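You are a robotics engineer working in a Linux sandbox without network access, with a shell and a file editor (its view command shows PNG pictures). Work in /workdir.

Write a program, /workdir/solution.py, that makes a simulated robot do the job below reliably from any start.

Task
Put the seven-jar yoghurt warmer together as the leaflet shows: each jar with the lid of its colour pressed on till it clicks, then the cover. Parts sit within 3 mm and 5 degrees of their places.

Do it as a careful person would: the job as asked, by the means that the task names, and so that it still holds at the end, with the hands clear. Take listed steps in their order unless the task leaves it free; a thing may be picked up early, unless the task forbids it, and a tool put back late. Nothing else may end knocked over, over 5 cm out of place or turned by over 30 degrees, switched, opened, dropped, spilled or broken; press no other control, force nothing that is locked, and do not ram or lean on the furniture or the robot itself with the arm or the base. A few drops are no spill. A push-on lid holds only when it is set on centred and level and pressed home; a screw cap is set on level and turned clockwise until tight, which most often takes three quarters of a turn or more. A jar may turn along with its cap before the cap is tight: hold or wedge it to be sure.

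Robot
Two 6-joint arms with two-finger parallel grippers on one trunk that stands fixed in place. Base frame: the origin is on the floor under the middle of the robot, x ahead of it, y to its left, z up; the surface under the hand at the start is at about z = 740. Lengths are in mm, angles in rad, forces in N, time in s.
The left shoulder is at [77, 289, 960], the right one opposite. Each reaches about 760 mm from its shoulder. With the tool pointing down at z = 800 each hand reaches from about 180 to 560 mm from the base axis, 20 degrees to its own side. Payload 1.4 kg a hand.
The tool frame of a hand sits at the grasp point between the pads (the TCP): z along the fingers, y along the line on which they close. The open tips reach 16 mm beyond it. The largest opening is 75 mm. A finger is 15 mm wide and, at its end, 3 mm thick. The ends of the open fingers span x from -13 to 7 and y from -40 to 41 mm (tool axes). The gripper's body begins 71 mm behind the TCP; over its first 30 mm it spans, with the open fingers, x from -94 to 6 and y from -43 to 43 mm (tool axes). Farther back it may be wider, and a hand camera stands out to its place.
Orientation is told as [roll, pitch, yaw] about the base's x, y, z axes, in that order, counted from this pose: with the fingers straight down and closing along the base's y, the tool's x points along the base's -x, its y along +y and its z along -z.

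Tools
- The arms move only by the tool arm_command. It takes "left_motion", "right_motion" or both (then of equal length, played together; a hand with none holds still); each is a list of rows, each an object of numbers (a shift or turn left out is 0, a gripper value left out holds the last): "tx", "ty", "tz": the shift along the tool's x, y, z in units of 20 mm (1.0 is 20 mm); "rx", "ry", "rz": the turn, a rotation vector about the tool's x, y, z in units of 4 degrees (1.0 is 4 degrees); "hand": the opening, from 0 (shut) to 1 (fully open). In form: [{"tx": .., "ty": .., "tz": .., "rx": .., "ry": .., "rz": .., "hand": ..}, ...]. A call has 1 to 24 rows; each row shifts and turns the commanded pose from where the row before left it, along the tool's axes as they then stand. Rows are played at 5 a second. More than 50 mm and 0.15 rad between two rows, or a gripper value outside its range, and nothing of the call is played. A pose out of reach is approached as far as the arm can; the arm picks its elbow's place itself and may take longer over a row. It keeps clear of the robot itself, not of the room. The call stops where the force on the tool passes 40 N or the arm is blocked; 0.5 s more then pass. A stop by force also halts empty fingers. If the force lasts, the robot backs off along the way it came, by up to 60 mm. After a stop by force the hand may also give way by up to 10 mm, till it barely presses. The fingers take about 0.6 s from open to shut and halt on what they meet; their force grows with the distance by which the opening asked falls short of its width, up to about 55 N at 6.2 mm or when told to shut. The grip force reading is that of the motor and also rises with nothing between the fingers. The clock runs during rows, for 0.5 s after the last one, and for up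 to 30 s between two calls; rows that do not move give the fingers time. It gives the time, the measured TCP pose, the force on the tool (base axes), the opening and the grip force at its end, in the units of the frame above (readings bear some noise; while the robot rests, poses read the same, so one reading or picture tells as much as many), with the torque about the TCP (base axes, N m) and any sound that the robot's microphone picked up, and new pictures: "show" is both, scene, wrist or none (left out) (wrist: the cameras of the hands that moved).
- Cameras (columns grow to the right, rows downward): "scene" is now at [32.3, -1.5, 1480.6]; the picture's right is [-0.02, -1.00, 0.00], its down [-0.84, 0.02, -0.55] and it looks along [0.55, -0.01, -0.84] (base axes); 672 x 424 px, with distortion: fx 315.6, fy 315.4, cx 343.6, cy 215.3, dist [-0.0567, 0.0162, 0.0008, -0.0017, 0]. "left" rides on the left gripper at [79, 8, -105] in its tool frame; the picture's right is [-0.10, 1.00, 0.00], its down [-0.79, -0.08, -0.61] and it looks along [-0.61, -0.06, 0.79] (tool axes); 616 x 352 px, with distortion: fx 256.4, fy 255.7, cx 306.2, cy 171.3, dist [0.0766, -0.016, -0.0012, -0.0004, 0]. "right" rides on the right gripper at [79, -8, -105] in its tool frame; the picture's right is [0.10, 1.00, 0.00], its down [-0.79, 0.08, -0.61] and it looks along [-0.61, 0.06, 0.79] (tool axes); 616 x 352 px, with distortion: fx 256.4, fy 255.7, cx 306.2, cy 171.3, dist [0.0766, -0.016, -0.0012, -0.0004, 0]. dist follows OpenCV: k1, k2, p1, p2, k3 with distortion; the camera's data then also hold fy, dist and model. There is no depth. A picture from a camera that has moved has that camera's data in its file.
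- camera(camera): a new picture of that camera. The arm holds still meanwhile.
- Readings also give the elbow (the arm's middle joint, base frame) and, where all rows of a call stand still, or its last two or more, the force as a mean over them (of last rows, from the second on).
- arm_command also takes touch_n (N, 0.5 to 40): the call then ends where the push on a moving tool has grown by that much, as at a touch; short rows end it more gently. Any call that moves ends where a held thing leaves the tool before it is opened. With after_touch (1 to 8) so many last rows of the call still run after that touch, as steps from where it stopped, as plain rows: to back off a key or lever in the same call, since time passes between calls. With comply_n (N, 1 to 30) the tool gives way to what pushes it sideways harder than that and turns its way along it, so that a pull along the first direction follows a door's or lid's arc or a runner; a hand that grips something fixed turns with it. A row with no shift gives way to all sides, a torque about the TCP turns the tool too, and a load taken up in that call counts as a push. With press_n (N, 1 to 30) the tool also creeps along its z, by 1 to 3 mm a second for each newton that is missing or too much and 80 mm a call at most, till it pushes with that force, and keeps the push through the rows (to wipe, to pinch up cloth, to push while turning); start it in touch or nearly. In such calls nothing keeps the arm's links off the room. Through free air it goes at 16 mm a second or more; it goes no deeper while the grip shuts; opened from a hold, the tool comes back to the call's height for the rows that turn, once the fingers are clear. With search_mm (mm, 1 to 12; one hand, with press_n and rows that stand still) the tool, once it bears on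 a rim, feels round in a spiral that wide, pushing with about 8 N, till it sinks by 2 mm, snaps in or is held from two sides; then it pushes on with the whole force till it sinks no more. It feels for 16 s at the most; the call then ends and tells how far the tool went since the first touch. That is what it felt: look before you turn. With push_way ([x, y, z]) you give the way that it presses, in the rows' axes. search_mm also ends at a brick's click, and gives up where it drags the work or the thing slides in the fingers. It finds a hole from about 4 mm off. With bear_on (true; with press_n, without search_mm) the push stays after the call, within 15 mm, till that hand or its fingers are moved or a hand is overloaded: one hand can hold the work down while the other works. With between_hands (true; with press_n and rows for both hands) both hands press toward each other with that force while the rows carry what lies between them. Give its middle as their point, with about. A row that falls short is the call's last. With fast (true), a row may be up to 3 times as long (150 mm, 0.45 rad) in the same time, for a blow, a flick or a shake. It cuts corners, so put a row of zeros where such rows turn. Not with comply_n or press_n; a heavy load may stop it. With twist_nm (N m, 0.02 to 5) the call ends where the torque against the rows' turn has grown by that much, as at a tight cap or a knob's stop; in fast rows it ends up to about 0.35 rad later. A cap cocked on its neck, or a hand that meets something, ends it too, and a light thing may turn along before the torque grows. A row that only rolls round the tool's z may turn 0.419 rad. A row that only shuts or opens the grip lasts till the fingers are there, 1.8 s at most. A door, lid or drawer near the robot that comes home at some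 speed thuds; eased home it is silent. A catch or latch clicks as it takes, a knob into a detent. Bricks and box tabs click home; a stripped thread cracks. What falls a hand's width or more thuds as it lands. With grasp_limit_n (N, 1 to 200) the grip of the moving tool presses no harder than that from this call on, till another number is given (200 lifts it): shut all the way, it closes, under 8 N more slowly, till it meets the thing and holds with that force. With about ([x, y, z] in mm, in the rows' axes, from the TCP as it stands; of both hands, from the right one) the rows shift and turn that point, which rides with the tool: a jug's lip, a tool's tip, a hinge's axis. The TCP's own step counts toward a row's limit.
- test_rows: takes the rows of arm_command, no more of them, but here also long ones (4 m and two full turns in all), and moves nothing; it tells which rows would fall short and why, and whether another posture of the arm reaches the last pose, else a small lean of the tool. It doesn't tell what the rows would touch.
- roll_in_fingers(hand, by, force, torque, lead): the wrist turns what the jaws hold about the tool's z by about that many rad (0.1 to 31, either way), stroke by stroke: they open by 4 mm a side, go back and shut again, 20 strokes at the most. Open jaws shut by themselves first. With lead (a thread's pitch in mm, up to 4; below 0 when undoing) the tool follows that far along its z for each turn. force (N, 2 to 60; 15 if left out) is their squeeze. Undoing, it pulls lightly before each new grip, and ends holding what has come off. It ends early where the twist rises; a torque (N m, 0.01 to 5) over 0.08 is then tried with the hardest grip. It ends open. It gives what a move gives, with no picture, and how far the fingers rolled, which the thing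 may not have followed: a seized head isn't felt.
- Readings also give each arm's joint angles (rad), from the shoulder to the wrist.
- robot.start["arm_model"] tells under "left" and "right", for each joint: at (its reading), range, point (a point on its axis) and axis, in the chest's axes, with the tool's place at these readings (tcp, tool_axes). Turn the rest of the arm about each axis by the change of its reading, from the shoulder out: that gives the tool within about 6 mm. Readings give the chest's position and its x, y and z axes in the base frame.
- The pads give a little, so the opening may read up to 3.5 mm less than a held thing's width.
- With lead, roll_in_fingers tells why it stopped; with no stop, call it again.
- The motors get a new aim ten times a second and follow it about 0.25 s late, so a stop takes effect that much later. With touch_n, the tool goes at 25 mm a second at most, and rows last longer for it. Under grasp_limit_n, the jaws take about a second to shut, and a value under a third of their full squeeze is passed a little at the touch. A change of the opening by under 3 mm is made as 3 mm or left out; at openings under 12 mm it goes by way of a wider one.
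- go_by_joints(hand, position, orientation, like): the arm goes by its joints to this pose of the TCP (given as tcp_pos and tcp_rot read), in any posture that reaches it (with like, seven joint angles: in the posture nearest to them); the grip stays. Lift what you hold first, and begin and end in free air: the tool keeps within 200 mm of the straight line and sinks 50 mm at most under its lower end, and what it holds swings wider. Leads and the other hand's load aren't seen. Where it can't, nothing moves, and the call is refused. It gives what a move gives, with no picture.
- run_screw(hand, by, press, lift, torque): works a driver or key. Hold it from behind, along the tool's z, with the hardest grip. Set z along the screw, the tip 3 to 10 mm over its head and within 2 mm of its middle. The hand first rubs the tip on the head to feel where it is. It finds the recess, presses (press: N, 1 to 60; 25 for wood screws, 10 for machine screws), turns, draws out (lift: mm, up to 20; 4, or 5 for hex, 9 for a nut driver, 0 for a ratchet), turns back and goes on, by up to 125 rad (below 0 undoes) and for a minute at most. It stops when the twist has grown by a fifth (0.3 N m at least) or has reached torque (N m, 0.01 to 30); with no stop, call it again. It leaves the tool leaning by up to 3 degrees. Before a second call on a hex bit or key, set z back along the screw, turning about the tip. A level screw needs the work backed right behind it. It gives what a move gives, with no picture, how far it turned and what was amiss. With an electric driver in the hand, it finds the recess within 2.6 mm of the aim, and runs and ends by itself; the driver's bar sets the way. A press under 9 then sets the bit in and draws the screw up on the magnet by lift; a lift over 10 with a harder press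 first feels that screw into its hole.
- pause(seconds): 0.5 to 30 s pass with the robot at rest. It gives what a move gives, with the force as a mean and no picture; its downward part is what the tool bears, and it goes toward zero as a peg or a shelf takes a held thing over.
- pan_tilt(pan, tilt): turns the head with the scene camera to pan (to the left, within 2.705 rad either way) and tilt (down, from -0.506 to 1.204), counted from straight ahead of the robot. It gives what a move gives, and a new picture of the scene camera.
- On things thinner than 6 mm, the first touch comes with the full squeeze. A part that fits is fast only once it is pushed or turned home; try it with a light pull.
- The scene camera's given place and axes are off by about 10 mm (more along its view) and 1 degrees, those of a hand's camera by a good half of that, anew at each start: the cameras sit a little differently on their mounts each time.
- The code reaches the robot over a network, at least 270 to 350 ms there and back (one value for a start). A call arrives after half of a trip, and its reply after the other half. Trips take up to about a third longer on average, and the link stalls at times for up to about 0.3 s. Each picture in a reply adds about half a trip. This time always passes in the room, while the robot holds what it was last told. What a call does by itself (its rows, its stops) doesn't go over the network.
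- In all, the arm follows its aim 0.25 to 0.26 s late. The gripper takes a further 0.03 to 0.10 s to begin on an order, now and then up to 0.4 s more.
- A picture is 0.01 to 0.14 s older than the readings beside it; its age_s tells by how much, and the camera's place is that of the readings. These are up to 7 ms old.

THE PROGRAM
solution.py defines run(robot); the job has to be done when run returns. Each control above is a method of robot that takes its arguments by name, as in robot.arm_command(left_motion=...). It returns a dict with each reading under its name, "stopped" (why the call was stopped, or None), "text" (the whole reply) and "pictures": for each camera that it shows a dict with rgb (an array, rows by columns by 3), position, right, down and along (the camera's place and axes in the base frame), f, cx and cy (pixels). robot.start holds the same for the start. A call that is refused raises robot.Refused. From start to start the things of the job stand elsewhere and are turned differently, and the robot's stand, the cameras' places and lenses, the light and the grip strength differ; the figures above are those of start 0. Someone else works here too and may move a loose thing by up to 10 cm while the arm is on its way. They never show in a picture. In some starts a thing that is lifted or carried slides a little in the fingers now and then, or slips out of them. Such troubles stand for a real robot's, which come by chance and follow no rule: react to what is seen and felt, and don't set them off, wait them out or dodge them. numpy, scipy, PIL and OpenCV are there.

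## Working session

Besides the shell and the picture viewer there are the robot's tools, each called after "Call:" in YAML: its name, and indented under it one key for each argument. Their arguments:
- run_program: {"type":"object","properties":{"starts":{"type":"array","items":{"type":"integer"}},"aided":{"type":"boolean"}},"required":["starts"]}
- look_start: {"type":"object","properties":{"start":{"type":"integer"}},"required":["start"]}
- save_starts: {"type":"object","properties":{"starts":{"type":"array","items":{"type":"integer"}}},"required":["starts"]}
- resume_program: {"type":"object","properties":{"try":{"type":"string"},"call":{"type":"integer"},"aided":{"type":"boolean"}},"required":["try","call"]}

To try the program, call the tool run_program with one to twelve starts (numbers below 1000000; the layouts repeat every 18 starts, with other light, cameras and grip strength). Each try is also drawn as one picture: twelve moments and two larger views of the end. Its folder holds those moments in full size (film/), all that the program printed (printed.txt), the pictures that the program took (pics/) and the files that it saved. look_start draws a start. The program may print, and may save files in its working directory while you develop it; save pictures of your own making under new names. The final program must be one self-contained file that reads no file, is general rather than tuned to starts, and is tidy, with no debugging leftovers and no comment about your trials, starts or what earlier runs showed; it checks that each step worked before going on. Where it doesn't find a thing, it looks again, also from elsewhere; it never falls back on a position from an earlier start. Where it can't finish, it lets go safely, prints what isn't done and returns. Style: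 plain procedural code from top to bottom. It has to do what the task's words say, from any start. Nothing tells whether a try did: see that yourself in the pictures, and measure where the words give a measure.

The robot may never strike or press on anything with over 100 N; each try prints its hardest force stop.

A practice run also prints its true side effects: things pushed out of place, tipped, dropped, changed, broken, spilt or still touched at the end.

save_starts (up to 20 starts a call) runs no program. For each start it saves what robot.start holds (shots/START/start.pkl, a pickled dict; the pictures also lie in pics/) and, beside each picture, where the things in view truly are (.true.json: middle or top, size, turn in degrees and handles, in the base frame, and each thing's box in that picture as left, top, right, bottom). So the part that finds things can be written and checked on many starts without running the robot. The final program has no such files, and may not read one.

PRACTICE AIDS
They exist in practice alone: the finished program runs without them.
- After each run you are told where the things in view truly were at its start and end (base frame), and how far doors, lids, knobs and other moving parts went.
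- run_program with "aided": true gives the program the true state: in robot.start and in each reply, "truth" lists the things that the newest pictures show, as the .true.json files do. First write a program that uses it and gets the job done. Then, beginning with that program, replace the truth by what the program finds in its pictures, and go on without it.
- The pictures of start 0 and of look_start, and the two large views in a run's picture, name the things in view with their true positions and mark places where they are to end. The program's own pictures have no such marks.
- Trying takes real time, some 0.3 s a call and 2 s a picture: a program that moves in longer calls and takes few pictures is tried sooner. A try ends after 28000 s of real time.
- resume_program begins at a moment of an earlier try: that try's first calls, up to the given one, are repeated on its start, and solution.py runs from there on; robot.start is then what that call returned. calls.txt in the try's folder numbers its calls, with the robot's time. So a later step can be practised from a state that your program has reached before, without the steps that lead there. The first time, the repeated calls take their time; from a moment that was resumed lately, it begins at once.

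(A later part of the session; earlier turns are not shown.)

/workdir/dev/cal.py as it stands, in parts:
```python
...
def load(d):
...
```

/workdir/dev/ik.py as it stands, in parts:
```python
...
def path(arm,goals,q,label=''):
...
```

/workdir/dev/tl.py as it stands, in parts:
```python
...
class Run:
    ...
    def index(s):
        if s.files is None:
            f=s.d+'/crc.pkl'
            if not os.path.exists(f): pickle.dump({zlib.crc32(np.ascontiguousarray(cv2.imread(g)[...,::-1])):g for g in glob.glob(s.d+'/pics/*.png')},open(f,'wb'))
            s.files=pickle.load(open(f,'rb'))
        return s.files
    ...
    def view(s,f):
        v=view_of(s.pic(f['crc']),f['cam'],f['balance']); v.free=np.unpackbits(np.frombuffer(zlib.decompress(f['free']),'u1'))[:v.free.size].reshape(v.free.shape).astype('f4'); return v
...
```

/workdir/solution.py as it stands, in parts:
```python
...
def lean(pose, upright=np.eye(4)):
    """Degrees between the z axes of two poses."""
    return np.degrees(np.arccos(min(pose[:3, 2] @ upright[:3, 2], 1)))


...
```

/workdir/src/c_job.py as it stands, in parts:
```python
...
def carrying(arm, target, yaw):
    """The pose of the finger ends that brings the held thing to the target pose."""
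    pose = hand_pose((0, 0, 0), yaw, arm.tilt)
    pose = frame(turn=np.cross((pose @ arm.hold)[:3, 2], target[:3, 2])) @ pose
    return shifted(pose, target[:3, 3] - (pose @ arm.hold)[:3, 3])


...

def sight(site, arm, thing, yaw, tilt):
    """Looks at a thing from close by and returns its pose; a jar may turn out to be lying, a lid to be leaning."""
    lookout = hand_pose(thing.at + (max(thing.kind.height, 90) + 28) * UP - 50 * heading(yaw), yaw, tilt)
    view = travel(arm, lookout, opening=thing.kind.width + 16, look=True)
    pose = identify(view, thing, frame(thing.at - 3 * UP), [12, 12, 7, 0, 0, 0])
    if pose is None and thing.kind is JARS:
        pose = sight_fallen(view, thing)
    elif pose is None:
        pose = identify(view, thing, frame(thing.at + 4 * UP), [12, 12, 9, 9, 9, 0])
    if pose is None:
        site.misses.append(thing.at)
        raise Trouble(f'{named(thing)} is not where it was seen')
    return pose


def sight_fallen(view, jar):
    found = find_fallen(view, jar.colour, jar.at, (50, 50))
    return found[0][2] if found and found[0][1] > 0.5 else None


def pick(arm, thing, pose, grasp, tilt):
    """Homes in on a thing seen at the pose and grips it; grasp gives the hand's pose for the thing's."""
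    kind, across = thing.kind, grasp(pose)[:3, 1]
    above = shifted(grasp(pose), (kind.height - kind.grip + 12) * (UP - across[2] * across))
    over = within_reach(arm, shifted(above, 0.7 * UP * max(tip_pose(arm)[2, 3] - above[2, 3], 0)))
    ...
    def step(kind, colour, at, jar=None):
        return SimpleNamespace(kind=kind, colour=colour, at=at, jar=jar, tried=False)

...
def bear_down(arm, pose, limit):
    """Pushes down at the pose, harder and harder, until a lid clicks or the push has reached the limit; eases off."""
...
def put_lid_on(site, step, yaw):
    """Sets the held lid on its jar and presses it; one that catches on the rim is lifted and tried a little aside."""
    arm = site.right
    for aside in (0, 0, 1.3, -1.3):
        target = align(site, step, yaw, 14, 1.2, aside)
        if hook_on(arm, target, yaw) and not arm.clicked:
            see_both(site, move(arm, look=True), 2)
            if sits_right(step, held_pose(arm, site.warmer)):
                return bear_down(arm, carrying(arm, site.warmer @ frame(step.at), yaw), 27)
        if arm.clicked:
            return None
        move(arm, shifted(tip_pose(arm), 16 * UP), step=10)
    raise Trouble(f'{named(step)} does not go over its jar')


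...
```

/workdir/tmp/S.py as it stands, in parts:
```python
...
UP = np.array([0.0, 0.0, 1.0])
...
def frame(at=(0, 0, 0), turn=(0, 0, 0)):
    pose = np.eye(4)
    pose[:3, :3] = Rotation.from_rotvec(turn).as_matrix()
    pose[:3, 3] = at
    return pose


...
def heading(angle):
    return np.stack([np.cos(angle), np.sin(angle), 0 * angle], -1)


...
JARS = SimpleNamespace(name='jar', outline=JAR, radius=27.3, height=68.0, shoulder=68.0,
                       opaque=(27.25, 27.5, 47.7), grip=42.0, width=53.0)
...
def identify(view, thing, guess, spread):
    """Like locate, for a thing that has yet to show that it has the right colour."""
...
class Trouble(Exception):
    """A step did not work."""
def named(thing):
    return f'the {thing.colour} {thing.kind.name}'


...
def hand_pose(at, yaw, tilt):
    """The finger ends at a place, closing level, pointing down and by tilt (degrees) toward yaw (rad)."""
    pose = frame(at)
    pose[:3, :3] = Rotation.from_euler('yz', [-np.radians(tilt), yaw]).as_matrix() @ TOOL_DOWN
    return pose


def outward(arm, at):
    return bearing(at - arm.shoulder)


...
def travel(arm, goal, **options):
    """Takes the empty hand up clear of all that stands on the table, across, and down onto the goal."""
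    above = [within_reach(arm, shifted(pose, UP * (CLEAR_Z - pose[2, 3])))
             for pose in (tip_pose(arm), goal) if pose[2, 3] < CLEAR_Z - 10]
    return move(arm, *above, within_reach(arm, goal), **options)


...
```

```bash
cd /workdir && cat src/a_vision.py
```

```text
"""Puts the seven-jar yoghurt warmer together: jars, lids, cover. Lengths are in mm."""
import itertools
from types import SimpleNamespace

import cv2
import numpy as np
from scipy.ndimage import distance_transform_edt, gaussian_filter1d, maximum_filter, median_filter
from scipy.optimize import least_squares
from scipy.spatial.transform import Rotation

UP = np.array([0.0, 0.0, 1.0])
TABLE_Z, BOARD_Z = 740.0, 750.0
WELL_SPACING, WELL_RADIUS, WELL_RIM, WELL_FLOOR = 72.0, 30.3, 50.6, 32.0
BAND_MIDDLE = 37.6
FINGER = np.array([[4.2, 59.9, -61], [4.2, 45.7, -27.2], [4.2, 40.85, 0], [4.2, 38.1, 0],
                   [-8.65, 38.1, 0], [-39, 39.3, -35]])
OWN, PLAIN, RIDGE = 0, 1, 2


# ---------------------------------------------------------------- geometry

def frame(at=(0, 0, 0), turn=(0, 0, 0)):
    pose = np.eye(4)
    pose[:3, :3] = Rotation.from_rotvec(turn).as_matrix()
    pose[:3, 3] = at
    return pose


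def place(pose, points):
    return np.asarray(points, float) @ pose[:3, :3].T + pose[:3, 3]


def turn_of(matrix):
    return Rotation.from_matrix(matrix[:3, :3]).as_rotvec()


def nudged(pose, step):
    """The pose shifted by step[:3] and turned about its own origin by step[3:], in base axes."""
    new = frame(pose[:3, 3] + step[:3], step[3:])
    new[:3, :3] = new[:3, :3] @ pose[:3, :3]
    return new


def way_between(start, end):
    """The step that nudges the first pose onto the second."""
    return np.r_[end[:3, 3] - start[:3, 3], turn_of(end @ np.linalg.inv(start))]


def shifted(pose, shift):
    return frame(shift) @ pose


def heading(angle):
    return np.stack([np.cos(angle), np.sin(angle), 0 * angle], -1)


def bearing(vector):
    return np.arctan2(vector[..., 1], vector[..., 0])


def apart(first, second):
    """Level distance."""
    return np.linalg.norm(np.subtract(first, second)[..., :2], axis=-1)


def lean(pose, upright=np.eye(4)):
    """Degrees between the z axes of two poses."""
    return np.degrees(np.arccos(min(pose[:3, 2] @ upright[:3, 2], 1)))


def ramp(value, low, high):
    return np.clip((value - low) / (high - low), 0, 1)


# ---------------------------------------------------------------- shapes

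def round_shape(edges, slope=0.0, spacing=3.0):
    """Outline of a turned body as a function of the eye's place; the body lies left of each edge."""
    ends = {'near': (-1, 0, 1, 0), 'brim': (1, 0, -1, 0), 'far': (1, 0, -1, 2), 'ring': (0, 0, 0, 2),
            'right': (1, 0, 1, 0), 'left': (-1, 0, -1, 0)}
    rows, kinds = [], []
    for part, kind, *size in edges:
        first, last = np.r_[ends[part][:2], size[:2]], np.r_[ends[part][2:], size[-2:]]
        length = abs(last[3] - first[3]) or np.pi * first[2] * (2 if part == 'ring' else 1)
        count = max(2, round(length / spacing / (1 if first[3] == last[3] else 0.5)))
        along = (np.arange(count) + 0.5)[:, None, None] / count + np.array([[0], [0.01]])
        rows.append(first + along * (last - first))
        kinds += [kind] * count
    side, half_turns, radius, height = np.vstack(rows).T

    def outline(eye):
        eye = eye[..., None, None, :]
        tangent = (radius + slope * (eye[..., 2] - height)) / np.hypot(eye[..., 0], eye[..., 1])
        angle = bearing(eye) + side * np.arccos(np.clip(tangent, -1, 1)) + half_turns * np.pi
        points = heading(angle) * radius[..., None] + height[..., None] * UP
        return points[..., 0, :, :], points[..., 1, :, :], np.array(kinds)
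    return outline


def well_centres():
    return np.vstack([[0, 0, 0], WELL_SPACING * heading(np.arange(6) * np.pi / 3)])


WELL = round_shape([('ring', RIDGE, WELL_RADIUS, WELL_RIM)], spacing=5)
LIP = round_shape([('ring', RIDGE, 108.4, 58.0)], spacing=5)
JAR = round_shape([('near', OWN, 27.25, 27.5), ('brim', OWN, 27.25, 47.7),
                   ('right', OWN, 27.25, 27.5, 27.25, 47.7), ('left', OWN, 27.25, 47.7, 27.25, 27.5),
                   ('ring', PLAIN, 25.6, 68.0), ('ring', PLAIN, 22.15, 68.0), ('far', PLAIN, 27.25, 47.7),
                   ('right', PLAIN, 25.5, 60.0, 25.5, 67.0), ('left', PLAIN, 25.5, 67.0, 25.5, 60.0)])
GLASS = round_shape([('near', OWN, 27.0, 0.0), ('far', OWN, 25.6, 68.0),
                     ('right', OWN, 27.0, 0.0, 27.0, 60.0), ('left', OWN, 27.0, 60.0, 27.0, 0.0)])
FALLEN_JAR = round_shape([('near', OWN, 27.25, 27.5), ('brim', OWN, 27.25, 47.7),
                          ('right', OWN, 27.25, 27.5, 27.25, 47.7), ('left', OWN, 27.25, 47.7, 27.25, 27.5),
                          ('ring', PLAIN, 25.6, 68.0), ('ring', PLAIN, 22.15, 68.0), ('ring', PLAIN, 26.5, 0.0),
                          ('right', PLAIN, 25.5, 60.0, 25.5, 67.0), ('left', PLAIN, 25.5, 67.0, 25.5, 60.0),
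                          ('right', PLAIN, 27.0, 2.0, 27.0, 26.0), ('left', PLAIN, 27.0, 26.0, 27.0, 2.0)])
LID = round_shape([('near', OWN, 29.0, 0.0), ('far', OWN, 27.65, 13.15), ('brim', PLAIN, 27.65, 13.15),
                   ('right', OWN, 29.0, 0.0, 29.0, 11.5), ('left', OWN, 29.0, 11.5, 29.0, 0.0)])
KNOB = round_shape([('near', OWN, 10.3, 68.0), ('far', OWN, 14.2, 94.0), ('brim', PLAIN, 14.2, 94.0),
                    ('right', OWN, 10.3, 68.0, 16.1, 90.0), ('left', OWN, 16.1, 90.0, 10.3, 68.0)], 0.27, 2.0)


# shoulder: height of the rim; opaque: radius, foot and top of the part that blocks the view;
# grip, width: how high and how wide the finger ends hold it
JARS = SimpleNamespace(name='jar', outline=JAR, radius=27.3, height=68.0, shoulder=68.0,
                       opaque=(27.25, 27.5, 47.7), grip=42.0, width=53.0)
FALLEN = SimpleNamespace(name='jar', outline=FALLEN_JAR, radius=27.3, height=54.5, shoulder=68.0,
                         opaque=(27.25, 27.5, 47.7), grip=19.0, width=53.0)
LIDS = SimpleNamespace(name='lid', outline=LID, radius=29.0, height=13.2, shoulder=13.2,
                       opaque=(29.0, 0.0, 12.5), grip=4.3, width=57.0)
COVER = SimpleNamespace(name='cover', outline=KNOB, radius=117.0, height=94.0, shoulder=66.0,
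                        opaque=(14.0, 68.0, 94.0), grip=77.0, width=31.0)
WARMER = SimpleNamespace(radius=120.0, height=105.0, shoulder=105.0)


def warmer_outline(eye):
    parts = [LIP(eye)]
    points, ahead, kinds = WELL(eye)
    parts += [(points + centre, ahead + centre, kinds) for centre in well_centres()]
    return [np.concatenate(part) for part in zip(*parts)]


def posed(outline, pose):
    def moved(eye):
        points, ahead, kinds = outline(place(np.linalg.inv(pose), eye))
        return place(pose, points), place(pose, ahead), kinds
    return moved


def lying(yaw):
    """The pose of a jar on its side with its mouth toward yaw and its band over the origin."""
    return frame(JARS.radius * UP - BAND_MIDDLE * heading(yaw), np.pi / 2 * heading(yaw + np.pi / 2))


def in_sight(outline, at, things):
    """The outline standing at a place among things, without the edges that they hide."""
    def visible(eye):
        points, ahead, kinds = outline(eye - at)
        points, ahead, seen = points + at, ahead + at, np.ones(len(kinds), bool)
        for thing in things:
            radius, foot, top = thing.kind.opaque
            start, way = points - thing.at, eye - points
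            enter, leave = (np.clip((z - start[:, 2]) / way[:, 2], 0, 1) for z in (foot, top - 0.3))
            nearest = np.clip(-(start * way)[:, :2].sum(1) / (way[:, :2] ** 2).sum(1), enter, leave)
            seen &= (leave <= enter) | (apart(start + nearest[:, None] * way, 0) > radius - 0.7)
        return points[seen], ahead[seen], kinds[seen]
    return visible


def filled_warmer(things):
    parts = [in_sight(warmer_outline, 0, things)] + [in_sight(thing.kind.outline, thing.at, things) for thing in things]
    return lambda eye: [np.concatenate(column) for column in zip(*(part(eye) for part in parts))]


def finger_outline(eye):
    """Silhouette of the fully open fingers, in the tip's axes."""
    along = np.concatenate([k + (np.arange(n) + 0.5) / n for k, n in enumerate([24, 16, 2, 4, 22])])
    here, after, before = (np.stack([np.interp(along + d, range(len(FINGER)), column) for column in FINGER.T], -1)
                           for d in (0, 0.002, -0.002))
    return np.vstack([here, here * [1, -1, 1]]), np.vstack([after, before * [1, -1, 1]]), np.full(2 * len(here), OWN)


# ---------------------------------------------------------------- pictures

def given_pose(picture):
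    pose = frame(picture['position'])
    pose[:3, :3] = Rotation.from_matrix(np.transpose([picture[k] for k in ('right', 'down', 'along')])).as_matrix()
    return pose


def view_of(picture, pose, balance=1.0):
    rgb = cv2.GaussianBlur((picture['rgb'] * balance).astype(np.float32), (0, 0), 0.6)
    free = np.zeros(rgb.shape[:2], np.float32)
    free[3:-3, 3:-3] = 1
    lens = np.array([[picture['f'], 0, picture['cx']], [0, picture.get('fy', picture['f']), picture['cy']], [0, 0, 1]])
    return SimpleNamespace(pose=pose, rgb=rgb, free=free, lens=lens, dist=picture.get('dist', np.zeros(5)))


def hide(view, points, margin=1):
    """Marks what lies behind the convex body spanned by the points as not seen."""
    hull = cv2.convexHull(np.rint(np.clip(project(view, points), -2000, 2000)).astype(np.int32))
    cv2.fillConvexPoly(view.free, hull, 0)
    cv2.polylines(view.free, [hull], True, 0, 2 * margin + 1)


def project(view, points):
    local = (points - view.pose[:3, 3]) @ view.pose[:3, :3]
    depth = np.maximum(local[..., 2], 1)
    x, y = local[..., 0] / depth, local[..., 1] / depth
    k1, k2, p1, p2, k3 = view.dist
    r2 = np.minimum(x * x + y * y, 3)
    gain = 1 + r2 * (k1 + r2 * (k2 + r2 * k3))
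    bent = np.stack([x * gain + 2 * p1 * x * y + p2 * (r2 + 2 * x * x),
                     y * gain + 2 * p2 * x * y + p1 * (r2 + 2 * y * y)], -1)
    return bent * np.diag(view.lens)[:2] + view.lens[:2, 2]


def sample(image, pixels):
    flat = pixels.reshape(-1, 2)
    grid = np.resize(flat.astype(np.float32), (len(flat) // 1000 + 1, 1000, 2))
    values = cv2.remap(image, grid, None, cv2.INTER_LINEAR, borderMode=cv2.BORDER_REPLICATE)
    return values.reshape((-1,) + image.shape[2:])[:len(flat)].reshape(pixels.shape[:-1] + image.shape[2:])


def edge_pixels(view, points, ahead):
    """Where edge points fall in the picture, and the outward normals there."""
    pixels = project(view, points)
    normals = (project(view, ahead) - pixels)[..., ::-1] * [-1, 1]
    return pixels, normals / (np.linalg.norm(normals, axis=-1, keepdims=True) + 1e-9)


def likeness(view, colour):
    """For each pixel, from 0 to 1, how much it looks like the colour."""
    red, green, blue = np.moveaxis(view.rgb, -1, 0)
    total = red + green + blue + 20
    if colour == 'red':
        return ramp((red - np.maximum(green, blue)) / total, 0.12, 0.3)
    if colour == 'green':
        return ramp((green - np.maximum(red, blue)) / total, 0.06, 0.2)
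    if colour == 'blue':
        return ramp(np.minimum(blue - red, 3 * (blue - green)) / total, 0.01, 0.12)
    if colour == 'dark':
        return ramp(view.rgb.max(-1), 110, 50)
    if colour == 'bright':
        return ramp(view.rgb.min(-1) / cv2.GaussianBlur(view.rgb.max(-1) + 5, (0, 0), 12), 0.5, 1.1)
    return ramp(np.ptp(view.rgb, axis=-1) / total, 0.15, 0.06) * ramp(total, 150, 250)


def evidence(view, colour, pixels, normals, kinds, reach=1.0):
    """How strongly the picture shows an edge of the given kind at each pixel; kinds runs along axis 0."""
    strength = np.zeros(pixels.shape[:-1], np.float32)
    for kind in set(kinds):
        at, out = pixels[kinds == kind], normals[kinds == kind]
        if kind == RIDGE:
            shade = np.sqrt(view.rgb.mean(-1) + 4)
            before, after = (sample(shade, at + sign * (reach + 1) * out) for sign in (-1, 1))
            value = np.maximum(sample(shade, at) - 0.75 * np.maximum(before, after) - 0.25 * np.minimum(before, after), 0)
            value = value / (value + 0.8)
        else:
            value = np.linalg.norm(sample(view.rgb, at + reach * out) - sample(view.rgb, at - reach * out), axis=-1)
            value = value / (value + 25)
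            if kind == OWN and colour:
                like = likeness(view, colour)
                value *= 0.6 + 0.6 * (sample(like, at - (reach + 1.5) * out) - sample(like, at + (reach + 1.5) * out))
            else:
                value *= 0.6
        strength[kinds == kind] = value
    return strength


def edge_lines(view, outline, pose):
    """The visible edge points of a shape: pixels, normals, kinds, and their shift per step of the pose."""
    points, ahead, kinds = outline(place(np.linalg.inv(pose), view.pose[:3, 3]))
    pixels, normals = edge_pixels(view, place(pose, points), place(pose, ahead))
    steps = np.diag([0.1] * 3 + [0.001] * 3)
    slopes = np.stack([((project(view, place(nudged(pose, step), points)) - pixels) * normals).sum(-1) / step.max()
                       for step in steps], -1)
    seen = sample(view.free, pixels) > 0.5
    return pixels[seen], normals[seen], kinds[seen], slopes[seen]


def edge_profiles(view, colour, pixels, normals, kinds, width):
    offsets = np.arange(-width, width + 0.1, 0.5)
    lines = pixels[:, None] + offsets[:, None] * normals[:, None]
    along = normals[:, None, ::-1] * [-1, 1]
    across = np.broadcast_to(normals[:, None], lines.shape)
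    profiles = sum(evidence(view, colour, lines + k * along, across, kinds) for k in (-1, 0, 1)) / 3
    return offsets, profiles * sample(view.free, lines)


def fit(view, outline, colour, guess, spread, search=True):
    """Lays a shape's outline onto the picture's edges.

    spread is how far the guess may be off (x, y, z in mm, then three turns in degrees).
    Without search, only the edges next to the guess are used.
    Returns the pose and the share of the visible outline that lies on edges.
    """
    spread = np.r_[spread[:3], np.radians(spread[3:])] + 1e-6
    random = np.random.default_rng(0)
    step, scatter = np.zeros(6), spread.copy()
    for _ in range(3 if search else 0):
        pixels, normals, kinds, slopes = edge_lines(view, outline, nudged(guess, step))
        if len(pixels) < 12:
            return guess, 0.0
        unsure = np.sqrt(np.mean(slopes ** 2 @ scatter ** 2))
        offsets, profiles = edge_profiles(view, colour, pixels, normals, kinds, np.ceil(min(3 * unsure, 40)) + 3)
        centre, shape = np.zeros(6), np.diag(scatter ** 2)
        for _ in range(6):
            trials = random.multivariate_normal(centre, 1.5 * shape, 1500, method='cholesky')
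            shifts = trials @ slopes.T
            blur = max(0.25 * shifts.std(0).mean(), 0.5)
            soft = gaussian_filter1d(profiles, 2 * blur, axis=1) - gaussian_filter1d(profiles, 8 * blur, axis=1)
            index = np.clip(np.rint(2 * (shifts - offsets[0])).astype(int), 0, len(offsets) - 1)
            score = soft[np.arange(len(pixels)), index].mean(1)
            score -= 0.01 * score.max() * (((trials + step) / spread) ** 2).sum(1)
            best = trials[np.argsort(score)[-40:]]
            centre, shape = best.mean(0), np.cov(best.T) + np.diag((0.01 * spread) ** 2)
        step, scatter = step + centre, scatter * 0.4
    for width in (2.5, 1.5, 1.5):
        pixels, normals, kinds, slopes = edge_lines(view, outline, nudged(guess, step))
        if len(pixels) < 12:
            return guess, 0.0
        offsets, profiles = edge_profiles(view, colour, pixels, normals, kinds, width + 0.5)
        peak = profiles[:, 1:-1].argmax(1) + 1
        before, top, after = (profiles[np.arange(len(peak)), peak + k] for k in (-1, 0, 1))
        miss = offsets[peak] + 0.25 * np.clip((after - before) / np.maximum(2 * top - before - after, 1e-6), -1, 1)
        weight = top * (top >= np.maximum(before, after)) * (top > 0.1)
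        change = np.zeros(6)
        for _ in range(8):
            trust = weight / (0.5 ** 2 + (miss - slopes @ change) ** 2)
            change = np.linalg.solve((slopes.T * trust) @ slopes + np.diag(4 / spread ** 2),
                                     slopes.T @ (trust * miss) - 4 * step / spread ** 2)
        step = step + change
    return nudged(guess, step), float(np.mean(ramp(weight, 0.1, 0.25) * (abs(miss - slopes @ change) < 0.8)))


def scan(view, outline, colour, centre, half, cell):
    """Scores an upright shape at each spot of a level grid. Returns the spots and their scores.

    With a colour the score is that colour's contrast across the outline, without one the strength of its edges.
    """
    xs, ys = (np.arange(-h, h + 0.1, cell) for h in half)
    spots = centre + np.stack(np.meshgrid(xs, ys, [0.0], indexing='ij'), -1)[:, :, 0]
    scores = np.zeros(spots.shape[:2])
    like = likeness(view, colour) if colour else None
    for rows in np.array_split(np.arange(len(xs)), spots.size // 15000 + 1):
        points, ahead, kinds = outline(view.pose[:3, 3] - spots[rows])
        used = np.flatnonzero(kinds == OWN)[::3] if colour else np.arange(len(kinds))
        pixels, normals = (np.moveaxis(part, 2, 0) for part in
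                           edge_pixels(view, *(edge[:, :, used] + spots[rows, :, None] for edge in (points, ahead))))
        free = sample(view.free, pixels)
        if colour:
            aside = normals * 5 * view.lens[0, 0] / np.linalg.norm(spots[rows] - view.pose[:3, 3], axis=-1)[..., None]
            contrast = (sample(like, pixels - aside) - sample(like, pixels + aside)) * free
            scores[rows] = np.sort(contrast, 0)[:len(used) * 3 // 4].mean(0)
        else:
            strength = evidence(view, None, pixels, normals, kinds, 1.3) * free
            scores[rows] = strength.sum(0) / np.maximum(free.sum(0), 0.7 * len(kinds))
    return spots, scores


def find_warmer(view, centre, half):
    """Looks for the pattern of seven wells. Returns its pose (yaw within a sixth of a turn) and support."""
    cell, yaws, found = 2.0, np.radians(np.arange(0, 60, 3)), []
    for rise in (0, 16, -16, 32, -32):
        spots, scores = scan(view, WELL, None, centre + rise * UP, np.add(half, WELL_SPACING), cell)
        near = maximum_filter(scores, 5)
        totals = [sum(np.roll(near, -np.rint(well[:2] / cell).astype(int), (0, 1))
                      for well in place(frame(turn=yaw * UP), well_centres())) for yaw in yaws]
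        k, i, j = np.unravel_index(np.argmax(totals), np.shape(totals))
        pose, _ = fit(view, warmer_outline, None, frame(spots[i, j], yaws[k] * UP), [4, 4, 8, 2.5, 2.5, 2])
        found.append(fit(view, warmer_outline, None, pose, [2, 2, 4, 1.5, 1.5, 1]))
        if found[-1][1] > 0.6:
            break
    return max(found, key=lambda candidate: candidate[1])


def find_fallen(view, colour, centre, half):
    """Looks for jars on their sides. Returns the likeliest as (merit, support, pose), the best first."""
    yaws = np.radians(np.arange(0, 180, 18))
    spots, scores = zip(*(scan(view, posed(FALLEN_JAR, lying(yaw)), colour, centre, half, 5) for yaw in yaws))
    best, found = np.max(scores, 0), []
    peaks = np.argwhere((best == maximum_filter(best, 7)) & (best > 0.05))
    for i, j in sorted(peaks, key=lambda peak: -best[tuple(peak)])[:5]:
        for yaw in yaws[np.argmax(np.array(scores)[:, i, j])] + np.array([0, np.pi]):
            pose, _ = fit(view, FALLEN_JAR, colour, shifted(lying(yaw), spots[0][i, j]), [5, 5, 6, 2, 2, 8])
            pose, support = fit(view, FALLEN_JAR, colour, pose, [2, 2, 2, 1, 1, 2])
            found.append((best[i, j] * support, support, pose))
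    return sorted(found, key=lambda candidate: -candidate[0])


def locate(view, thing, guess, spread):
    """The pose of a thing that is expected near the guess, or None where the picture does not show it there."""
    pose, support = fit(view, thing.kind.outline, thing.colour, guess, spread)
    if max(spread) > 4:
        pose, support = fit(view, thing.kind.outline, thing.colour, pose, np.minimum(spread, 2))
    return pose if support > 0.45 else None


def identify(view, thing, guess, spread):
    """Like locate, for a thing that has yet to show that it has the right colour."""
    pose = locate(view, thing, guess, spread)
    if pose is None:
        return None
    pixels, normals, kinds, _ = edge_lines(view, thing.kind.outline, pose)
    inside = (pixels - 3 * normals)[kinds == OWN]
    return pose if len(inside) > 10 and sample(likeness(view, thing.colour), inside).mean() > 0.22 else None


def colour_balance(view, warmer):
    """Gains that make the floors of the empty wells look grey."""
    pixels = project(view, place(warmer, well_centres() + WELL_FLOOR * UP))[:, None] + np.mgrid[-1:2, -1:2].reshape(2, -1).T
    floor = np.median(sample(view.rgb, pixels)[sample(view.free, pixels) > 0.5], axis=0)
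    return floor.mean() / floor


def label_yaw(view, warmer):
    """The direction of the well that is next to the warmer's blue label, or None."""
    yaws = turn_of(warmer)[2] + np.arange(6) * np.pi / 3
    patch = 120 * heading(yaws[:, None, None] + np.linspace(-0.25, 0.25, 9)[:, None]) + np.arange(22, 52, 4)[:, None] * UP
    blue = sample(likeness(view, 'blue'), project(view, warmer[:3, 3] + patch)).mean((1, 2))
    return yaws[blue.argmax()] if blue.max() > 0.04 + 2 * np.sort(blue)[-2] else None
```

```bash
cd /workdir && cat src/b_arm.py; cat dev/mk.sh; cat dev/wrap.py
```

```text
# ---------------------------------------------------------------- arms

FULL_OPENING = 75.0
STRETCH_LIMIT = 503.0
CLEAR_Z = 875.0
TOOL_DOWN = np.diag([-1.0, 1.0, -1.0])


class Trouble(Exception):
    """A step did not work."""


def named(thing):
    return f'the {thing.colour} {thing.kind.name}'


def tool_pose(arm):
    pose = frame(arm.reply[arm.name + '_tcp_pos'])
    pose[:3, :3] = Rotation.from_euler('xyz', arm.reply[arm.name + '_tcp_rot']).as_matrix() @ TOOL_DOWN
    return pose


def chain(arm, angles):
    """The tool's pose in the chest's axes at these joint angles."""
    pose = np.eye(4)
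    for axis, point, change in zip(arm.model['axis'], arm.model['point'], np.subtract(angles, arm.model['at'])):
        pose = pose @ frame(point, np.multiply(axis, change)) @ frame(np.negative(point))
    return pose @ frame(arm.model['tcp'], turn_of(np.transpose(arm.model['tool_axes'])))


def tool_to_tip(arm, angles, errors):
    """From the tool as read to the true finger ends; errors are seven joint offsets and a turn of the hand."""
    return np.linalg.inv(chain(arm, angles)) @ chain(arm, np.add(angles, errors[:7])) @ frame((1, 0, 16), errors[7:10])


def take_reply(arm, reply):
    arm.reply = reply
    arm.clicked = arm.clicked or 'snap' in str(reply.get('heard'))
    arm.to_tip = tool_to_tip(arm, reply[arm.name + '_joint angles'], arm.errors)


def tip_pose(arm):
    return tool_pose(arm) @ arm.to_tip


def gap(arm):
    return arm.reply[arm.name + '_finger_gap']


def push(arm):
    return arm.reply[arm.name + '_ft_force'][2]


def hand_pose(at, yaw, tilt):
    """The finger ends at a place, closing level, pointing down and by tilt (degrees) toward yaw (rad)."""
    pose = frame(at)
    pose[:3, :3] = Rotation.from_euler('yz', [-np.radians(tilt), yaw]).as_matrix() @ TOOL_DOWN
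    return pose


def outward(arm, at):
    return bearing(at - arm.shoulder)


def stretch(arm, goal):
    """How far the wrist would be from the shoulder with the finger ends at the goal."""
    wrist = place(goal @ np.linalg.inv(arm.to_tip), [-44, 0, -240]) - arm.shoulder
    return np.hypot(np.hypot(wrist[0], wrist[1]) - 20, wrist[2])


def within_reach(arm, goal):
    """The goal, drawn toward the shoulder as far as the arm needs."""
    inward = -3 * heading(outward(arm, goal[:3, 3]))
    for _ in range(100):
        if stretch(arm, goal) < STRETCH_LIMIT:
            break
        goal = shifted(goal, inward)
    return goal


def make_arm(robot, name):
    arm = SimpleNamespace(robot=robot, name=name, model=robot.start['arm_model'][name], errors=np.zeros(10),
                          balance=1.0, held=None, clicked=False)
    take_reply(arm, robot.start)
    base = np.add(robot.start['chest position'], arm.model['point'][0])
    arm.shoulder = np.array([base[0], base[1], robot.start['chest position'][2]])
    arm.eye = np.linalg.inv(tip_pose(arm)) @ given_pose(robot.start['pictures'][name])
    side = np.sign(base[1])
    arm.rest = hand_pose(arm.shoulder + [190, side * 190, 10], side * np.pi / 4, 20)
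    return arm


def command(arm, rows, **options):
    """Plays rows, in as many calls as they need; a stop ends them."""
    for first in range(0, len(rows), 24):
        shown = {} if first + 24 >= len(rows) else {'show': 'none'}
        take_reply(arm, arm.robot.arm_command(**{arm.name + '_motion': rows[first:first + 24], **options, **shown}))
        stop = arm.reply['stopped'] or ('out of reach' in arm.reply['text'] and 'does not reach that far')
        if arm.held and (gap(arm) < arm.held.kind.width / 2 or 'left the tool' in str(stop)):
            thing, arm.held = arm.held, None
            raise Trouble(f'{named(thing)} is not in the fingers')
        if stop:
            return stop
    return None


def rows_to(arm, goals, step):
    """Rows that lead the finger ends from where they are read through the goals, easing in and out."""
    rows, here = [], tool_pose(arm)
    for goal in goals:
        start, way = here, way_between(here, goal @ np.linalg.inv(arm.to_tip))
        count = int(1.5 * max(np.linalg.norm(way[:3]) / step, np.linalg.norm(way[3:]) / 0.14)) + 1
        for share in np.arange(1, count + 1) / count:
            there = nudged(start, way * share ** 2 * (3 - 2 * share))
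            change = np.linalg.inv(here) @ there
            values = np.r_[change[:3, 3] / 20, np.degrees(turn_of(change)) / 4]
            rows.append(dict(zip(('tx', 'ty', 'tz', 'rx', 'ry', 'rz'), values.tolist())))
            here = there
    return rows


def move(arm, *goals, opening=None, step=45, look=False):
    """Moves through free air. With look, returns the hand camera's view from the last goal."""
    rows = rows_to(arm, goals, step) + [{'tx': 0.0} for _ in range(2 if look or not goals else 0)]
    if opening is not None:
        rows[0]['hand'] = opening / FULL_OPENING
    stop = command(arm, rows, show='wrist' if look else 'none')
    if stop:
        raise Trouble(f'the {arm.name} arm {stop}')
    return hand_view(arm) if look else None


def hand_view(arm):
    """The newest picture of the hand's camera, with the hand itself masked out."""
    tip = tip_pose(arm)
    view = view_of(arm.reply['pictures'][arm.name], tip @ arm.eye, arm.balance)
    base = [[4.2, 61, -66], [4.2, 61, -80], [4.2, 38, -80], [-70, 40, -70]]
    for side in (1, -1):
        finger = np.vstack([FINGER, base]) - [0, (FULL_OPENING - gap(arm)) / 2, 0]
        for part in (finger[1:6], finger[[0, 1, 5, 6, 7, 8, 9]]):
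            hide(view, place(tip, part * [1, side, 1]))
    hide(view, place(tip, [[x, y, z] for x in (5, -40) for y in (-45, 45) for z in (-64, -110)]))
    return view


def travel(arm, goal, **options):
    """Takes the empty hand up clear of all that stands on the table, across, and down onto the goal."""
    above = [within_reach(arm, shifted(pose, UP * (CLEAR_Z - pose[2, 3])))
             for pose in (tip_pose(arm), goal) if pose[2, 3] < CLEAR_Z - 10]
    return move(arm, *above, within_reach(arm, goal), **options)


def settle(arm, goal, tolerance):
    """Corrects what the soft joints have left over."""
    for _ in range(4):
        if np.linalg.norm(tip_pose(arm)[:3, 3] - goal[:3, 3]) > tolerance:
            move(arm, goal)


def lower(arm, goal):
    """Comes down gently onto the goal. Returns how far above it the hand is held up."""
    for _ in range(4):
        before = tip_pose(arm)[2, 3]
        stop = command(arm, rows_to(arm, [goal], 6), touch_n=9)
        after = tip_pose(arm)[2, 3]
        if not stop or after < goal[2, 3] + 1.5 or after > before - 1.5:
            break
    return after - goal[2, 3]


def grip(arm, opening):
    command(arm, [{'hand': opening / FULL_OPENING}])


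# ---------------------------------------------------------------- calibration

def calibrate_fingers(arm, views):
    """Finds where the camera sits relative to the open fingers."""
    found = []
    for view in views:
        bare = SimpleNamespace(**{**vars(view), 'pose': arm.eye, 'free': np.ones_like(view.free)})
        pose, support = fit(bare, finger_outline, 'dark', np.eye(4), [5, 5, 6, 0.7, 0.7, 0.7])
        if support > 0.7:
            found.append(np.r_[pose[:3, 3], turn_of(pose)])
    if not found:
        raise Trouble(f'the {arm.name} camera does not show its fingers')
    middle = np.median(found, axis=0)
    arm.eye = np.linalg.inv(frame(middle[:3], middle[3:])) @ arm.eye


def calibrate_arm(arm, warmer):
    """Looks at the empty warmer from several sides and finds how the true hand lies off its readings."""
    centre, sights = warmer[:3, 3], []
    yaw = outward(arm, centre)
    for turn, tilt, back, height in [(0, 22, 110, 180), (-25, 30, 110, 140), (0, 32, 50, 140), (25, 22, 110, 150)]:
        facing = yaw + np.radians(turn)
        goal = hand_pose(centre - back * heading(facing) + height * UP, facing, tilt)
        view = travel(arm, goal, opening=FULL_OPENING, look=True)
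        if not sights:
            calibrate_fingers(arm, [view, view_of(arm.robot.start['pictures'][arm.name], arm.eye)])
            view = hand_view(arm)
        pose, support = find_warmer(view, centre, (60, 60))
        if support > 0.5:
            sixths = np.rint(turn_of(warmer @ np.linalg.inv(pose))[2] / (np.pi / 3))
            pose = pose @ frame(turn=sixths * np.pi / 3 * UP)
            sights.append(SimpleNamespace(tool=tool_pose(arm), angles=arm.reply[arm.name + '_joint angles'],
                                          warmer=np.linalg.inv(tip_pose(arm)) @ pose, gains=colour_balance(view, pose)))
    if len(sights) < 2:
        raise Trouble(f'the {arm.name} camera does not find the warmer')

    def standing(x):
        return nudged(warmer, np.r_[x[10:12], 0, 0, 0, x[12]])

    def misfit(x):
        errors = [np.linalg.inv(standing(x)) @ s.tool @ tool_to_tip(arm, s.angles, x) @ s.warmer for s in sights]
        tcp_error = place(tool_to_tip(arm, sights[0].angles, x), [-1, 0, -16])
        return np.r_[np.ravel([np.r_[e[:3, 3] / [1.5, 1.5, 1], turn_of(e) / 0.007] for e in errors]),
                     x[:7] / 0.05, x[7:10] / 0.01, tcp_error / 4]

    solved = least_squares(misfit, np.zeros(13), loss='soft_l1').x
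    arm.errors = solved[:10]
    take_reply(arm, arm.reply)
    arm.balance = np.median([s.gains for s in sights], axis=0)
    return standing(solved)
#!/bin/sh
cd /workdir; cat src/a_vision.py src/b_arm.py "$@" > solution.py; python3 -c "import solution"; rm -rf __pycache__


# ---- development recorder
import pickle as _pickle, time as _time, traceback as _tb, zlib as _zlib, sys as _sys
_LOG, _FITS, _EV = [], [], []
def _strip(r):
    r = dict(r); r['pictures'] = {k: {**{a: b for a, b in p.items() if a != 'rgb'}, 'crc': _zlib.crc32(np.ascontiguousarray(p['rgb']))} for k, p in (r.get('pictures') or {}).items()}
    return r
def _by(): return [f.name for f in _tb.extract_stack() if f.name[0] not in '_<' and f.name not in ('run', 'call', 'main')][-5:]
class _Rec:
    def __init__(s, robot): s._r = robot; s.start = robot.start; s.Refused = robot.Refused; _LOG.append(('start', {}, _strip(robot.start)))
    def __getattr__(s, name):
        def call(**kw):
            r = getattr(s._r, name)(**kw); _LOG.append((name, kw, dict(_strip(r), by=_by()))); return r
        return call
_view_of, _fit, _run = view_of, fit, run
def view_of(picture, *a, **k):
    v = _view_of(picture, *a, **k); v.crc = _zlib.crc32(np.ascontiguousarray(picture['rgb'])); v.balance = a[1] if len(a) > 1 else 1.0; return v
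def fit(view, outline, colour, guess, spread, *a, **k):
    pose, support = _fit(view, outline, colour, guess, spread, *a, **k)
    name = [n for n, o in globals().items() if o is outline]
    _FITS.append(dict(call=len(_LOG) - 1, crc=view.crc, cam=view.pose.copy(), balance=view.balance, free=_zlib.compress(np.packbits(view.free > .5).tobytes()), shape=name[0] if name else '?',
                      colour=colour, guess=guess.copy(), spread=list(spread), pose=pose.copy(), support=support, by=_by()[:-1],
                      points=[np.asarray(x, 'f4' if i < 2 else 'i1') for i, x in enumerate(outline(place(np.linalg.inv(pose), view.pose[:3, 3])))]))
    return pose, support
def _plain(o, depth=0):
    if isinstance(o, SimpleNamespace):
        if hasattr(o, 'rgb'): return 'view'
        if hasattr(o, 'radius'): return getattr(o, 'name', 'warmer')
        return {k: _plain(v, depth + 1) for k, v in vars(o).items() if k not in ('robot', 'reply', 'model') and depth < 3}
    if isinstance(o, (list, tuple)): return [_plain(v, depth) for v in o]
    if callable(o): return 'f'
    return o.copy() if isinstance(o, np.ndarray) else o
def _trace(name):
    f = globals()[name]
    def _g(*a, **k):
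        e = dict(name=name, first=len(_LOG) - 1, args=_plain(a)); _EV.append(e)
        try:
            r = f(*a, **k); e['result'] = _plain(r); return r
        except Trouble as t:
            e['trouble'] = str(t); raise
        finally:
            e['last'] = len(_LOG) - 1; e['after'] = _plain(a)
    globals()[name] = _g
for _n in 'sight take_fallen carry set_up survey seek free_spot pick set_down put_in put_lid_on hook_on align bear_down press_home inspect is_home lower recover fetch let_go carry_out'.split():
    if _n in globals(): _trace(_n)
def run(robot):
    t = _time.process_time()
    try:
        _run(_Rec(robot))
    finally:
        _pickle.dump((_LOG, _FITS), open('rec.pkl', 'wb')); _pickle.dump(_EV, open('ev.pkl', 'wb')); print('cpu %.0f calls %d' % (_time.process_time() - t, len(_LOG)))
```

```bash
cd /workdir && python3 - <<'E'
import re
p='src/c_job.py'; s=open(p).read()
a=s.index('def sight(site, arm, thing, yaw, tilt):'); b=s.index('def sight_fallen(view, jar):')
s=s[:a]+'''def sight(site, arm, thing, yaw, tilt):
    """Looks at a thing from close by, if need be from two sides, and returns its pose."""
    for facing in (yaw, yaw + np.copysign(0.4, outward(arm, thing.at) - yaw)):
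        lookout = hand_pose(thing.at + (max(thing.kind.height, 90) + 28) * UP - 50 * heading(facing), facing, tilt)
        pose = recognise(travel(arm, lookout, opening=thing.kind.width + 16, look=True), thing)
        if pose is not None:
            return pose
    site.misses.append(thing.at)
    raise Trouble(f'{named(thing)} is not where it was seen')


def recognise(view, thing):
    """The pose of a thing that is roughly where it was seen, or None; a jar may be lying, a lid leaning."""
    corners = [([x, y, -3], [7, 7, 4]) for x in (11, -11) for y in (11, -11)]
    for offset, spread in [([0, 0, -3], [12, 12, 7])] + corners:
        pose = identify(view, thing, frame(thing.at + offset), spread + [0, 0, 0])
        if pose is not None:
            return pose
    if thing.kind is JARS:
        return sight_fallen(view, thing)
    return identify(view, thing, frame(thing.at + 4 * UP), [12, 12, 9, 9, 9, 0])


'''+s[b:]
s=s.replace('''                return bear_down(arm, carrying(arm, site.warmer @ frame(step.at), yaw), 27)
        if arm.clicked:
            return None
''','''                bear_down(arm, carrying(arm, site.warmer @ frame(step.at), yaw), 27)
                return
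        if arm.clicked:
            return
''')
open(p,'w').write(s)
E
cat dev/sh.py; ls; ls tries | tail -30; awk 'length>120{print FILENAME": "FNR": "length}' src/*.py
```

```text
# usage: sh.py RUN scale cols call[:k] ...  -> tmp/a.png with the call's fits (last, or k-th, or all with ':a')
import sys; sys.path.insert(0,'/workdir/dev')
from tl import *
R=Run(glob.glob('/workdir/runs/*'+sys.argv[1])[0]); sc=float(sys.argv[2]); ims=[]
if os.path.exists('/workdir/tmp/a.png'): os.remove('/workdir/tmp/a.png')
for a in sys.argv[4:]:
    c,k=(a.split(':')+['-1'])[:2]; fs=[f for f in R.fits if f['call']==int(c)]
    if k=='n' or not fs:
        p=R.pic(list(R.log[int(c)][2]['pictures'].values())[0]['crc']); im=p['rgb']; im=im[::-1,::-1] if im.shape[0]==352 else im
        ims.append(cv2.resize(im,None,fx=sc,fy=sc,interpolation=cv2.INTER_CUBIC)); continue
    ims.append(R.show(fs if k=='a' else fs[int(k)],sc,None if sc<1.6 else (420,340)))
grid(ims,int(sys.argv[3]),'/workdir/tmp/a.png')
dev
pics
runs
shots
solution.py
src
start0
tmp
src/a_vision.py: 257: 122
src/a_vision.py: 412: 124
src/a_vision.py: 420: 122
src/c_job.py: 54: 121
src/c_job.py: 60: 122
src/c_job.py: 82: 127
src/c_job.py: 284: 124ls: cannot access 'tries': No such file or directory
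```

```bash
cd /workdir && cat dev/tl.py; ls runs | tr '\n' ' '; python3 - <<'E'
import glob,pickle
for f in sorted(glob.glob('/workdir/runs/*/ev.pkl')):
    ev=pickle.load(open(f,'rb'))
    t=[(e['name'],e['first'],e['last'],e.get('trouble')) for e in ev if e['name']=='take_fallen' or (e['name']=='sight' and 'trouble' in e)]
    if t: print(f,t)
E
```

```text
import sys,pickle,json,glob,time,os
sys.path[:0]=['/workdir/src','/workdir/dev']
import numpy as np, cv2
np.set_printoptions(suppress=True,linewidth=200,precision=2)
from a_vision import *
def put(f,im): cv2.imwrite(f,np.ascontiguousarray(im[...,::-1]).astype('u1'))
def show(view,items,sc=2,up=True,box=None,label=''):
    o=cv2.resize(np.clip(view.rgb,0,255).astype('u1'),None,fx=sc,fy=sc,interpolation=cv2.INTER_CUBIC); allp=[]
    for k,(outline,pose) in enumerate(items):
        pts,_,kinds=outline(place(np.linalg.inv(pose),view.pose[:3,3])); u=project(view,place(pose,pts)); fr=sample(view.free,u)>.5; allp.append(u)
        for p,f in zip(u,fr):
            if abs(p).max()<3000: cv2.circle(o,tuple(np.round(((p+.5)*sc-.5)*16).astype(int)),14,[(255,0,255),(0,255,255),(255,255,0)][k%3] if f else (0,0,255),-1,cv2.LINE_AA,4)
    if box is not None:
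        a=np.vstack(allp); c=(a.min(0)+a.max(0))/2*sc; o=cv2.getRectSubPix(o,box,(float(round(c[0]))+.5,float(round(c[1]))+.5))
    o=o[::-1,::-1].copy() if up else o
    if label: cv2.putText(o,label,(3,14),0,.5,(0,0,0),3); cv2.putText(o,label,(3,14),0,.5,(255,255,0),1)
    return o
def grid(ims,cols,f='tmp/a.png'):
    H=max(i.shape[0] for i in ims);W=max(i.shape[1] for i in ims)
    ims=[cv2.copyMakeBorder(i,0,H-i.shape[0],0,W-i.shape[1],0) for i in ims]
    while len(ims)%cols: ims.append(ims[0]*0)
    put(f,np.vstack([np.hstack(ims[i:i+cols]) for i in range(0,len(ims),cols)]))
def start(i): return pickle.load(open(f'/workdir/shots/{i}/start.pkl','rb'))
def true(i,cam='scene'): return json.load(open(glob.glob(f'/workdir/shots/{i}/pics/*{cam}.true.json')[0]))
def shape_fit(make,x0,sel,spread=(3,3,3,1,1,0),widths=(4,3,2,1.5,1.5),prior=None):
    x=np.array(x0,float); n=len(x)
    for w in widths:
        A=[];B=[];W=[]
        O=make(*x); rowsA=[]
        for k,(v,P,col) in enumerate(sel):
            eye=place(np.linalg.inv(P),v.pose[:3,3]); pts,ah,kinds=O(eye)
            seen=sample(v.free,project(v,place(P,pts)))>.5
            u,nn,kk,sl=edge_lines(v,O,P); off,pr=edge_profiles(v,col,u,nn,kk,w+.5)
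            pk=pr[:,1:-1].argmax(1)+1; a,b,c=(pr[np.arange(len(pk)),pk+j] for j in(-1,0,1))
            m=off[pk]+.25*np.clip((c-a)/np.maximum(2*b-a-c,1e-6),-1,1)
            J=np.zeros((len(u),n+6*len(sel))); J[:,n+6*k:n+6*k+6]=sl
            for j in range(n):
                y=x.copy(); y[j]+=1e-4; p2=make(*y)(eye)[0]
                J[:,j]=((project(v,place(P,p2))[seen]-u)*nn).sum(1)/1e-4
            A.append(J);B.append(m);W.append(b*(b>=np.maximum(a,c))*(b>.1))
        A,B,W=np.vstack(A),np.concatenate(B),np.concatenate(W)
        sp=np.r_[np.full(n,10.) if prior is None else prior,np.tile(np.r_[spread[:3],np.radians(spread[3:])]+1e-6,len(sel))]; d=np.zeros(len(sp))
        for _ in range(10):
            t=W/(.25+(B-A@d)**2); d=np.linalg.solve((A.T*t)@A+np.diag(4/sp**2),A.T@(t*B))
        x+=d[:n]
        for k,s in enumerate(sel): s[1]=nudged(s[1],d[n+6*k:n+6*k+6])
        print(x,np.median(abs(B-A@d)[W>0]).round(3))
    return x
import zlib
class Run:
    def __init__(s,d):
        s.d=glob.glob(f'/workdir/runs/{d:03d}_*')[0] if isinstance(d,int) else d
        s.log,s.fits=pickle.load(open(s.d+'/rec.pkl','rb')); s.files=None
        s.pics={p['crc']:p for _,_,r in s.log for p in r['pictures'].values()}
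    def index(s):
        if s.files is None:
            f=s.d+'/crc.pkl'
            if not os.path.exists(f): pickle.dump({zlib.crc32(np.ascontiguousarray(cv2.imread(g)[...,::-1])):g for g in glob.glob(s.d+'/pics/*.png')},open(f,'wb'))
            s.files=pickle.load(open(f,'rb'))
        return s.files
    def pic(s,crc): return dict(s.pics[crc],rgb=cv2.imread(s.index()[crc])[...,::-1].copy())
    def view(s,f):
        v=view_of(s.pic(f['crc']),f['cam'],f['balance']); v.free=np.unpackbits(np.frombuffer(zlib.decompress(f['free']),'u1'))[:v.free.size].reshape(v.free.shape).astype('f4'); return v
    def show(s,fs,sc=1,box=None,label=None):
        fs=fs if isinstance(fs,list) else [fs]; v=s.view(fs[0])
        return show(v,[((lambda e,f=f:f['points']),f['pose']) for f in fs],sc,v.rgb.shape[0]==352,box,label or '%d '%fs[0]['call']+' '.join('%.2f'%f['support'] for f in fs))
002_start1 003_start0 004_start0 005_start0 006_start0 007_start0 008_start0 009_start0 010_start0 011_start0 012_start1 013_start1 013_start12 013_start13 013_start16 013_start2 013_start5 014_start0 014_start1 014_start12 015_start1 015_start12 016_start1 017_start1 018_start0 018_start1 018_start13 018_start20 018_start21 018_start23 018_start24 018_start4 019_start1 020_start0 020_start1 020_start25 020_start26 020_start27 020_start31 021_start1 022_start0 022_start26 022_start28 022_start29 022_start32 022_start33 022_start34 022_start35 /workdir/runs/018_start24/ev.pkl [('sight', 16, 17, 'the white jar is not where it was seen')]
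/workdir/runs/018_start4/ev.pkl [('sight', 28, 29, 'the white jar is not where it was seen')]
/workdir/runs/020_start26/ev.pkl [('sight', 70, 71, 'the red jar is not where it was seen'), ('sight', 74, 75, 'the red jar is not where it was seen')]
/workdir/runs/020_start31/ev.pkl [('sight', 30, 31, 'the red jar is not where it was seen')]
```

```bash
cd /workdir && dev/mk.sh src/c_job.py && cat > tmp/rc.py <<'E'
import sys; sys.path.insert(0,'/workdir/dev'); sys.path.insert(0,'/workdir')
from tl import *
import solution as S
K={'JAR':S.JARS,'LID':S.LIDS,'KNOB':S.COVER}
for d in sorted(glob.glob('/workdir/runs/01[5-9]*')+glob.glob('/workdir/runs/02*')):
    if not os.path.exists(d+'/rec.pkl'): continue
    R=Run(d); done=set()
    for f in R.fits:
        if 'sight' in f['by'] and f['call'] not in done and f['shape'] in K and f['spread'][0]==12:
            done.add(f['call'])
            fs=[g for g in R.fits if g['call']==f['call'] and 'sight' in g['by']]
            if len(fs)<=2 and fs[-1]['support']>.45: continue
            th=SimpleNamespace(kind=K[f['shape']],colour=f['colour'],at=f['guess'][:3,3]+[0,0,3])
            try: v=R.view(f)
            except Exception as e: print(d,'no view'); continue
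            p=S.recognise(v,th)
            print(d[14:],f['call'],f['shape'],f['colour'],len(fs),'%.2f'%fs[1]['support'],None if p is None else (p[:3,3]-th.at,round(S.lean(p))))
E
python3 tmp/rc.py
```

```text
016_start1 4 JAR green 10 0.19 (array([ 6.34, 30.57, 25.3 ]), 89)
016_start1 12 JAR green 10 0.28 (array([ 6.26, 30.33, 24.93]), 89)
016_start1 20 JAR green 10 0.19 (array([ 6.46, 30.39, 24.78]), 89)
016_start1 28 JAR green 10 0.26 (array([ 6.22, 30.45, 24.93]), 89)
016_start1 36 JAR green 10 0.22 (array([ 6.1 , 30.73, 25.47]), 89)
016_start1 44 JAR green 10 0.21 (array([ 6.2 , 30.68, 25.29]), 89)
016_start1 52 JAR green 10 0.19 (array([ 6.46, 29.81, 24.82]), 89)
017_start1 4 JAR green 10 0.28 (array([ 6.6 , 30.67, 25.06]), 89)
017_start1 28 JAR green 10 0.18 None
017_start1 32 JAR green 6 0.21 None
018_start24 17 JAR white 22 0.30 None
018_start4 29 JAR white 6 0.40 None
020_start26 71 JAR red 2 0.39 None
020_start26 75 JAR red 2 0.42 None
020_start31 31 JAR red 2 0.14 None
022_start33 120 LID white 4 0.27 (array([-14.26,   5.67,  -1.85]), 0)
022_start33 127 LID white 4 0.22 (array([-14.47,   5.35,  -1.84]), 0)
```

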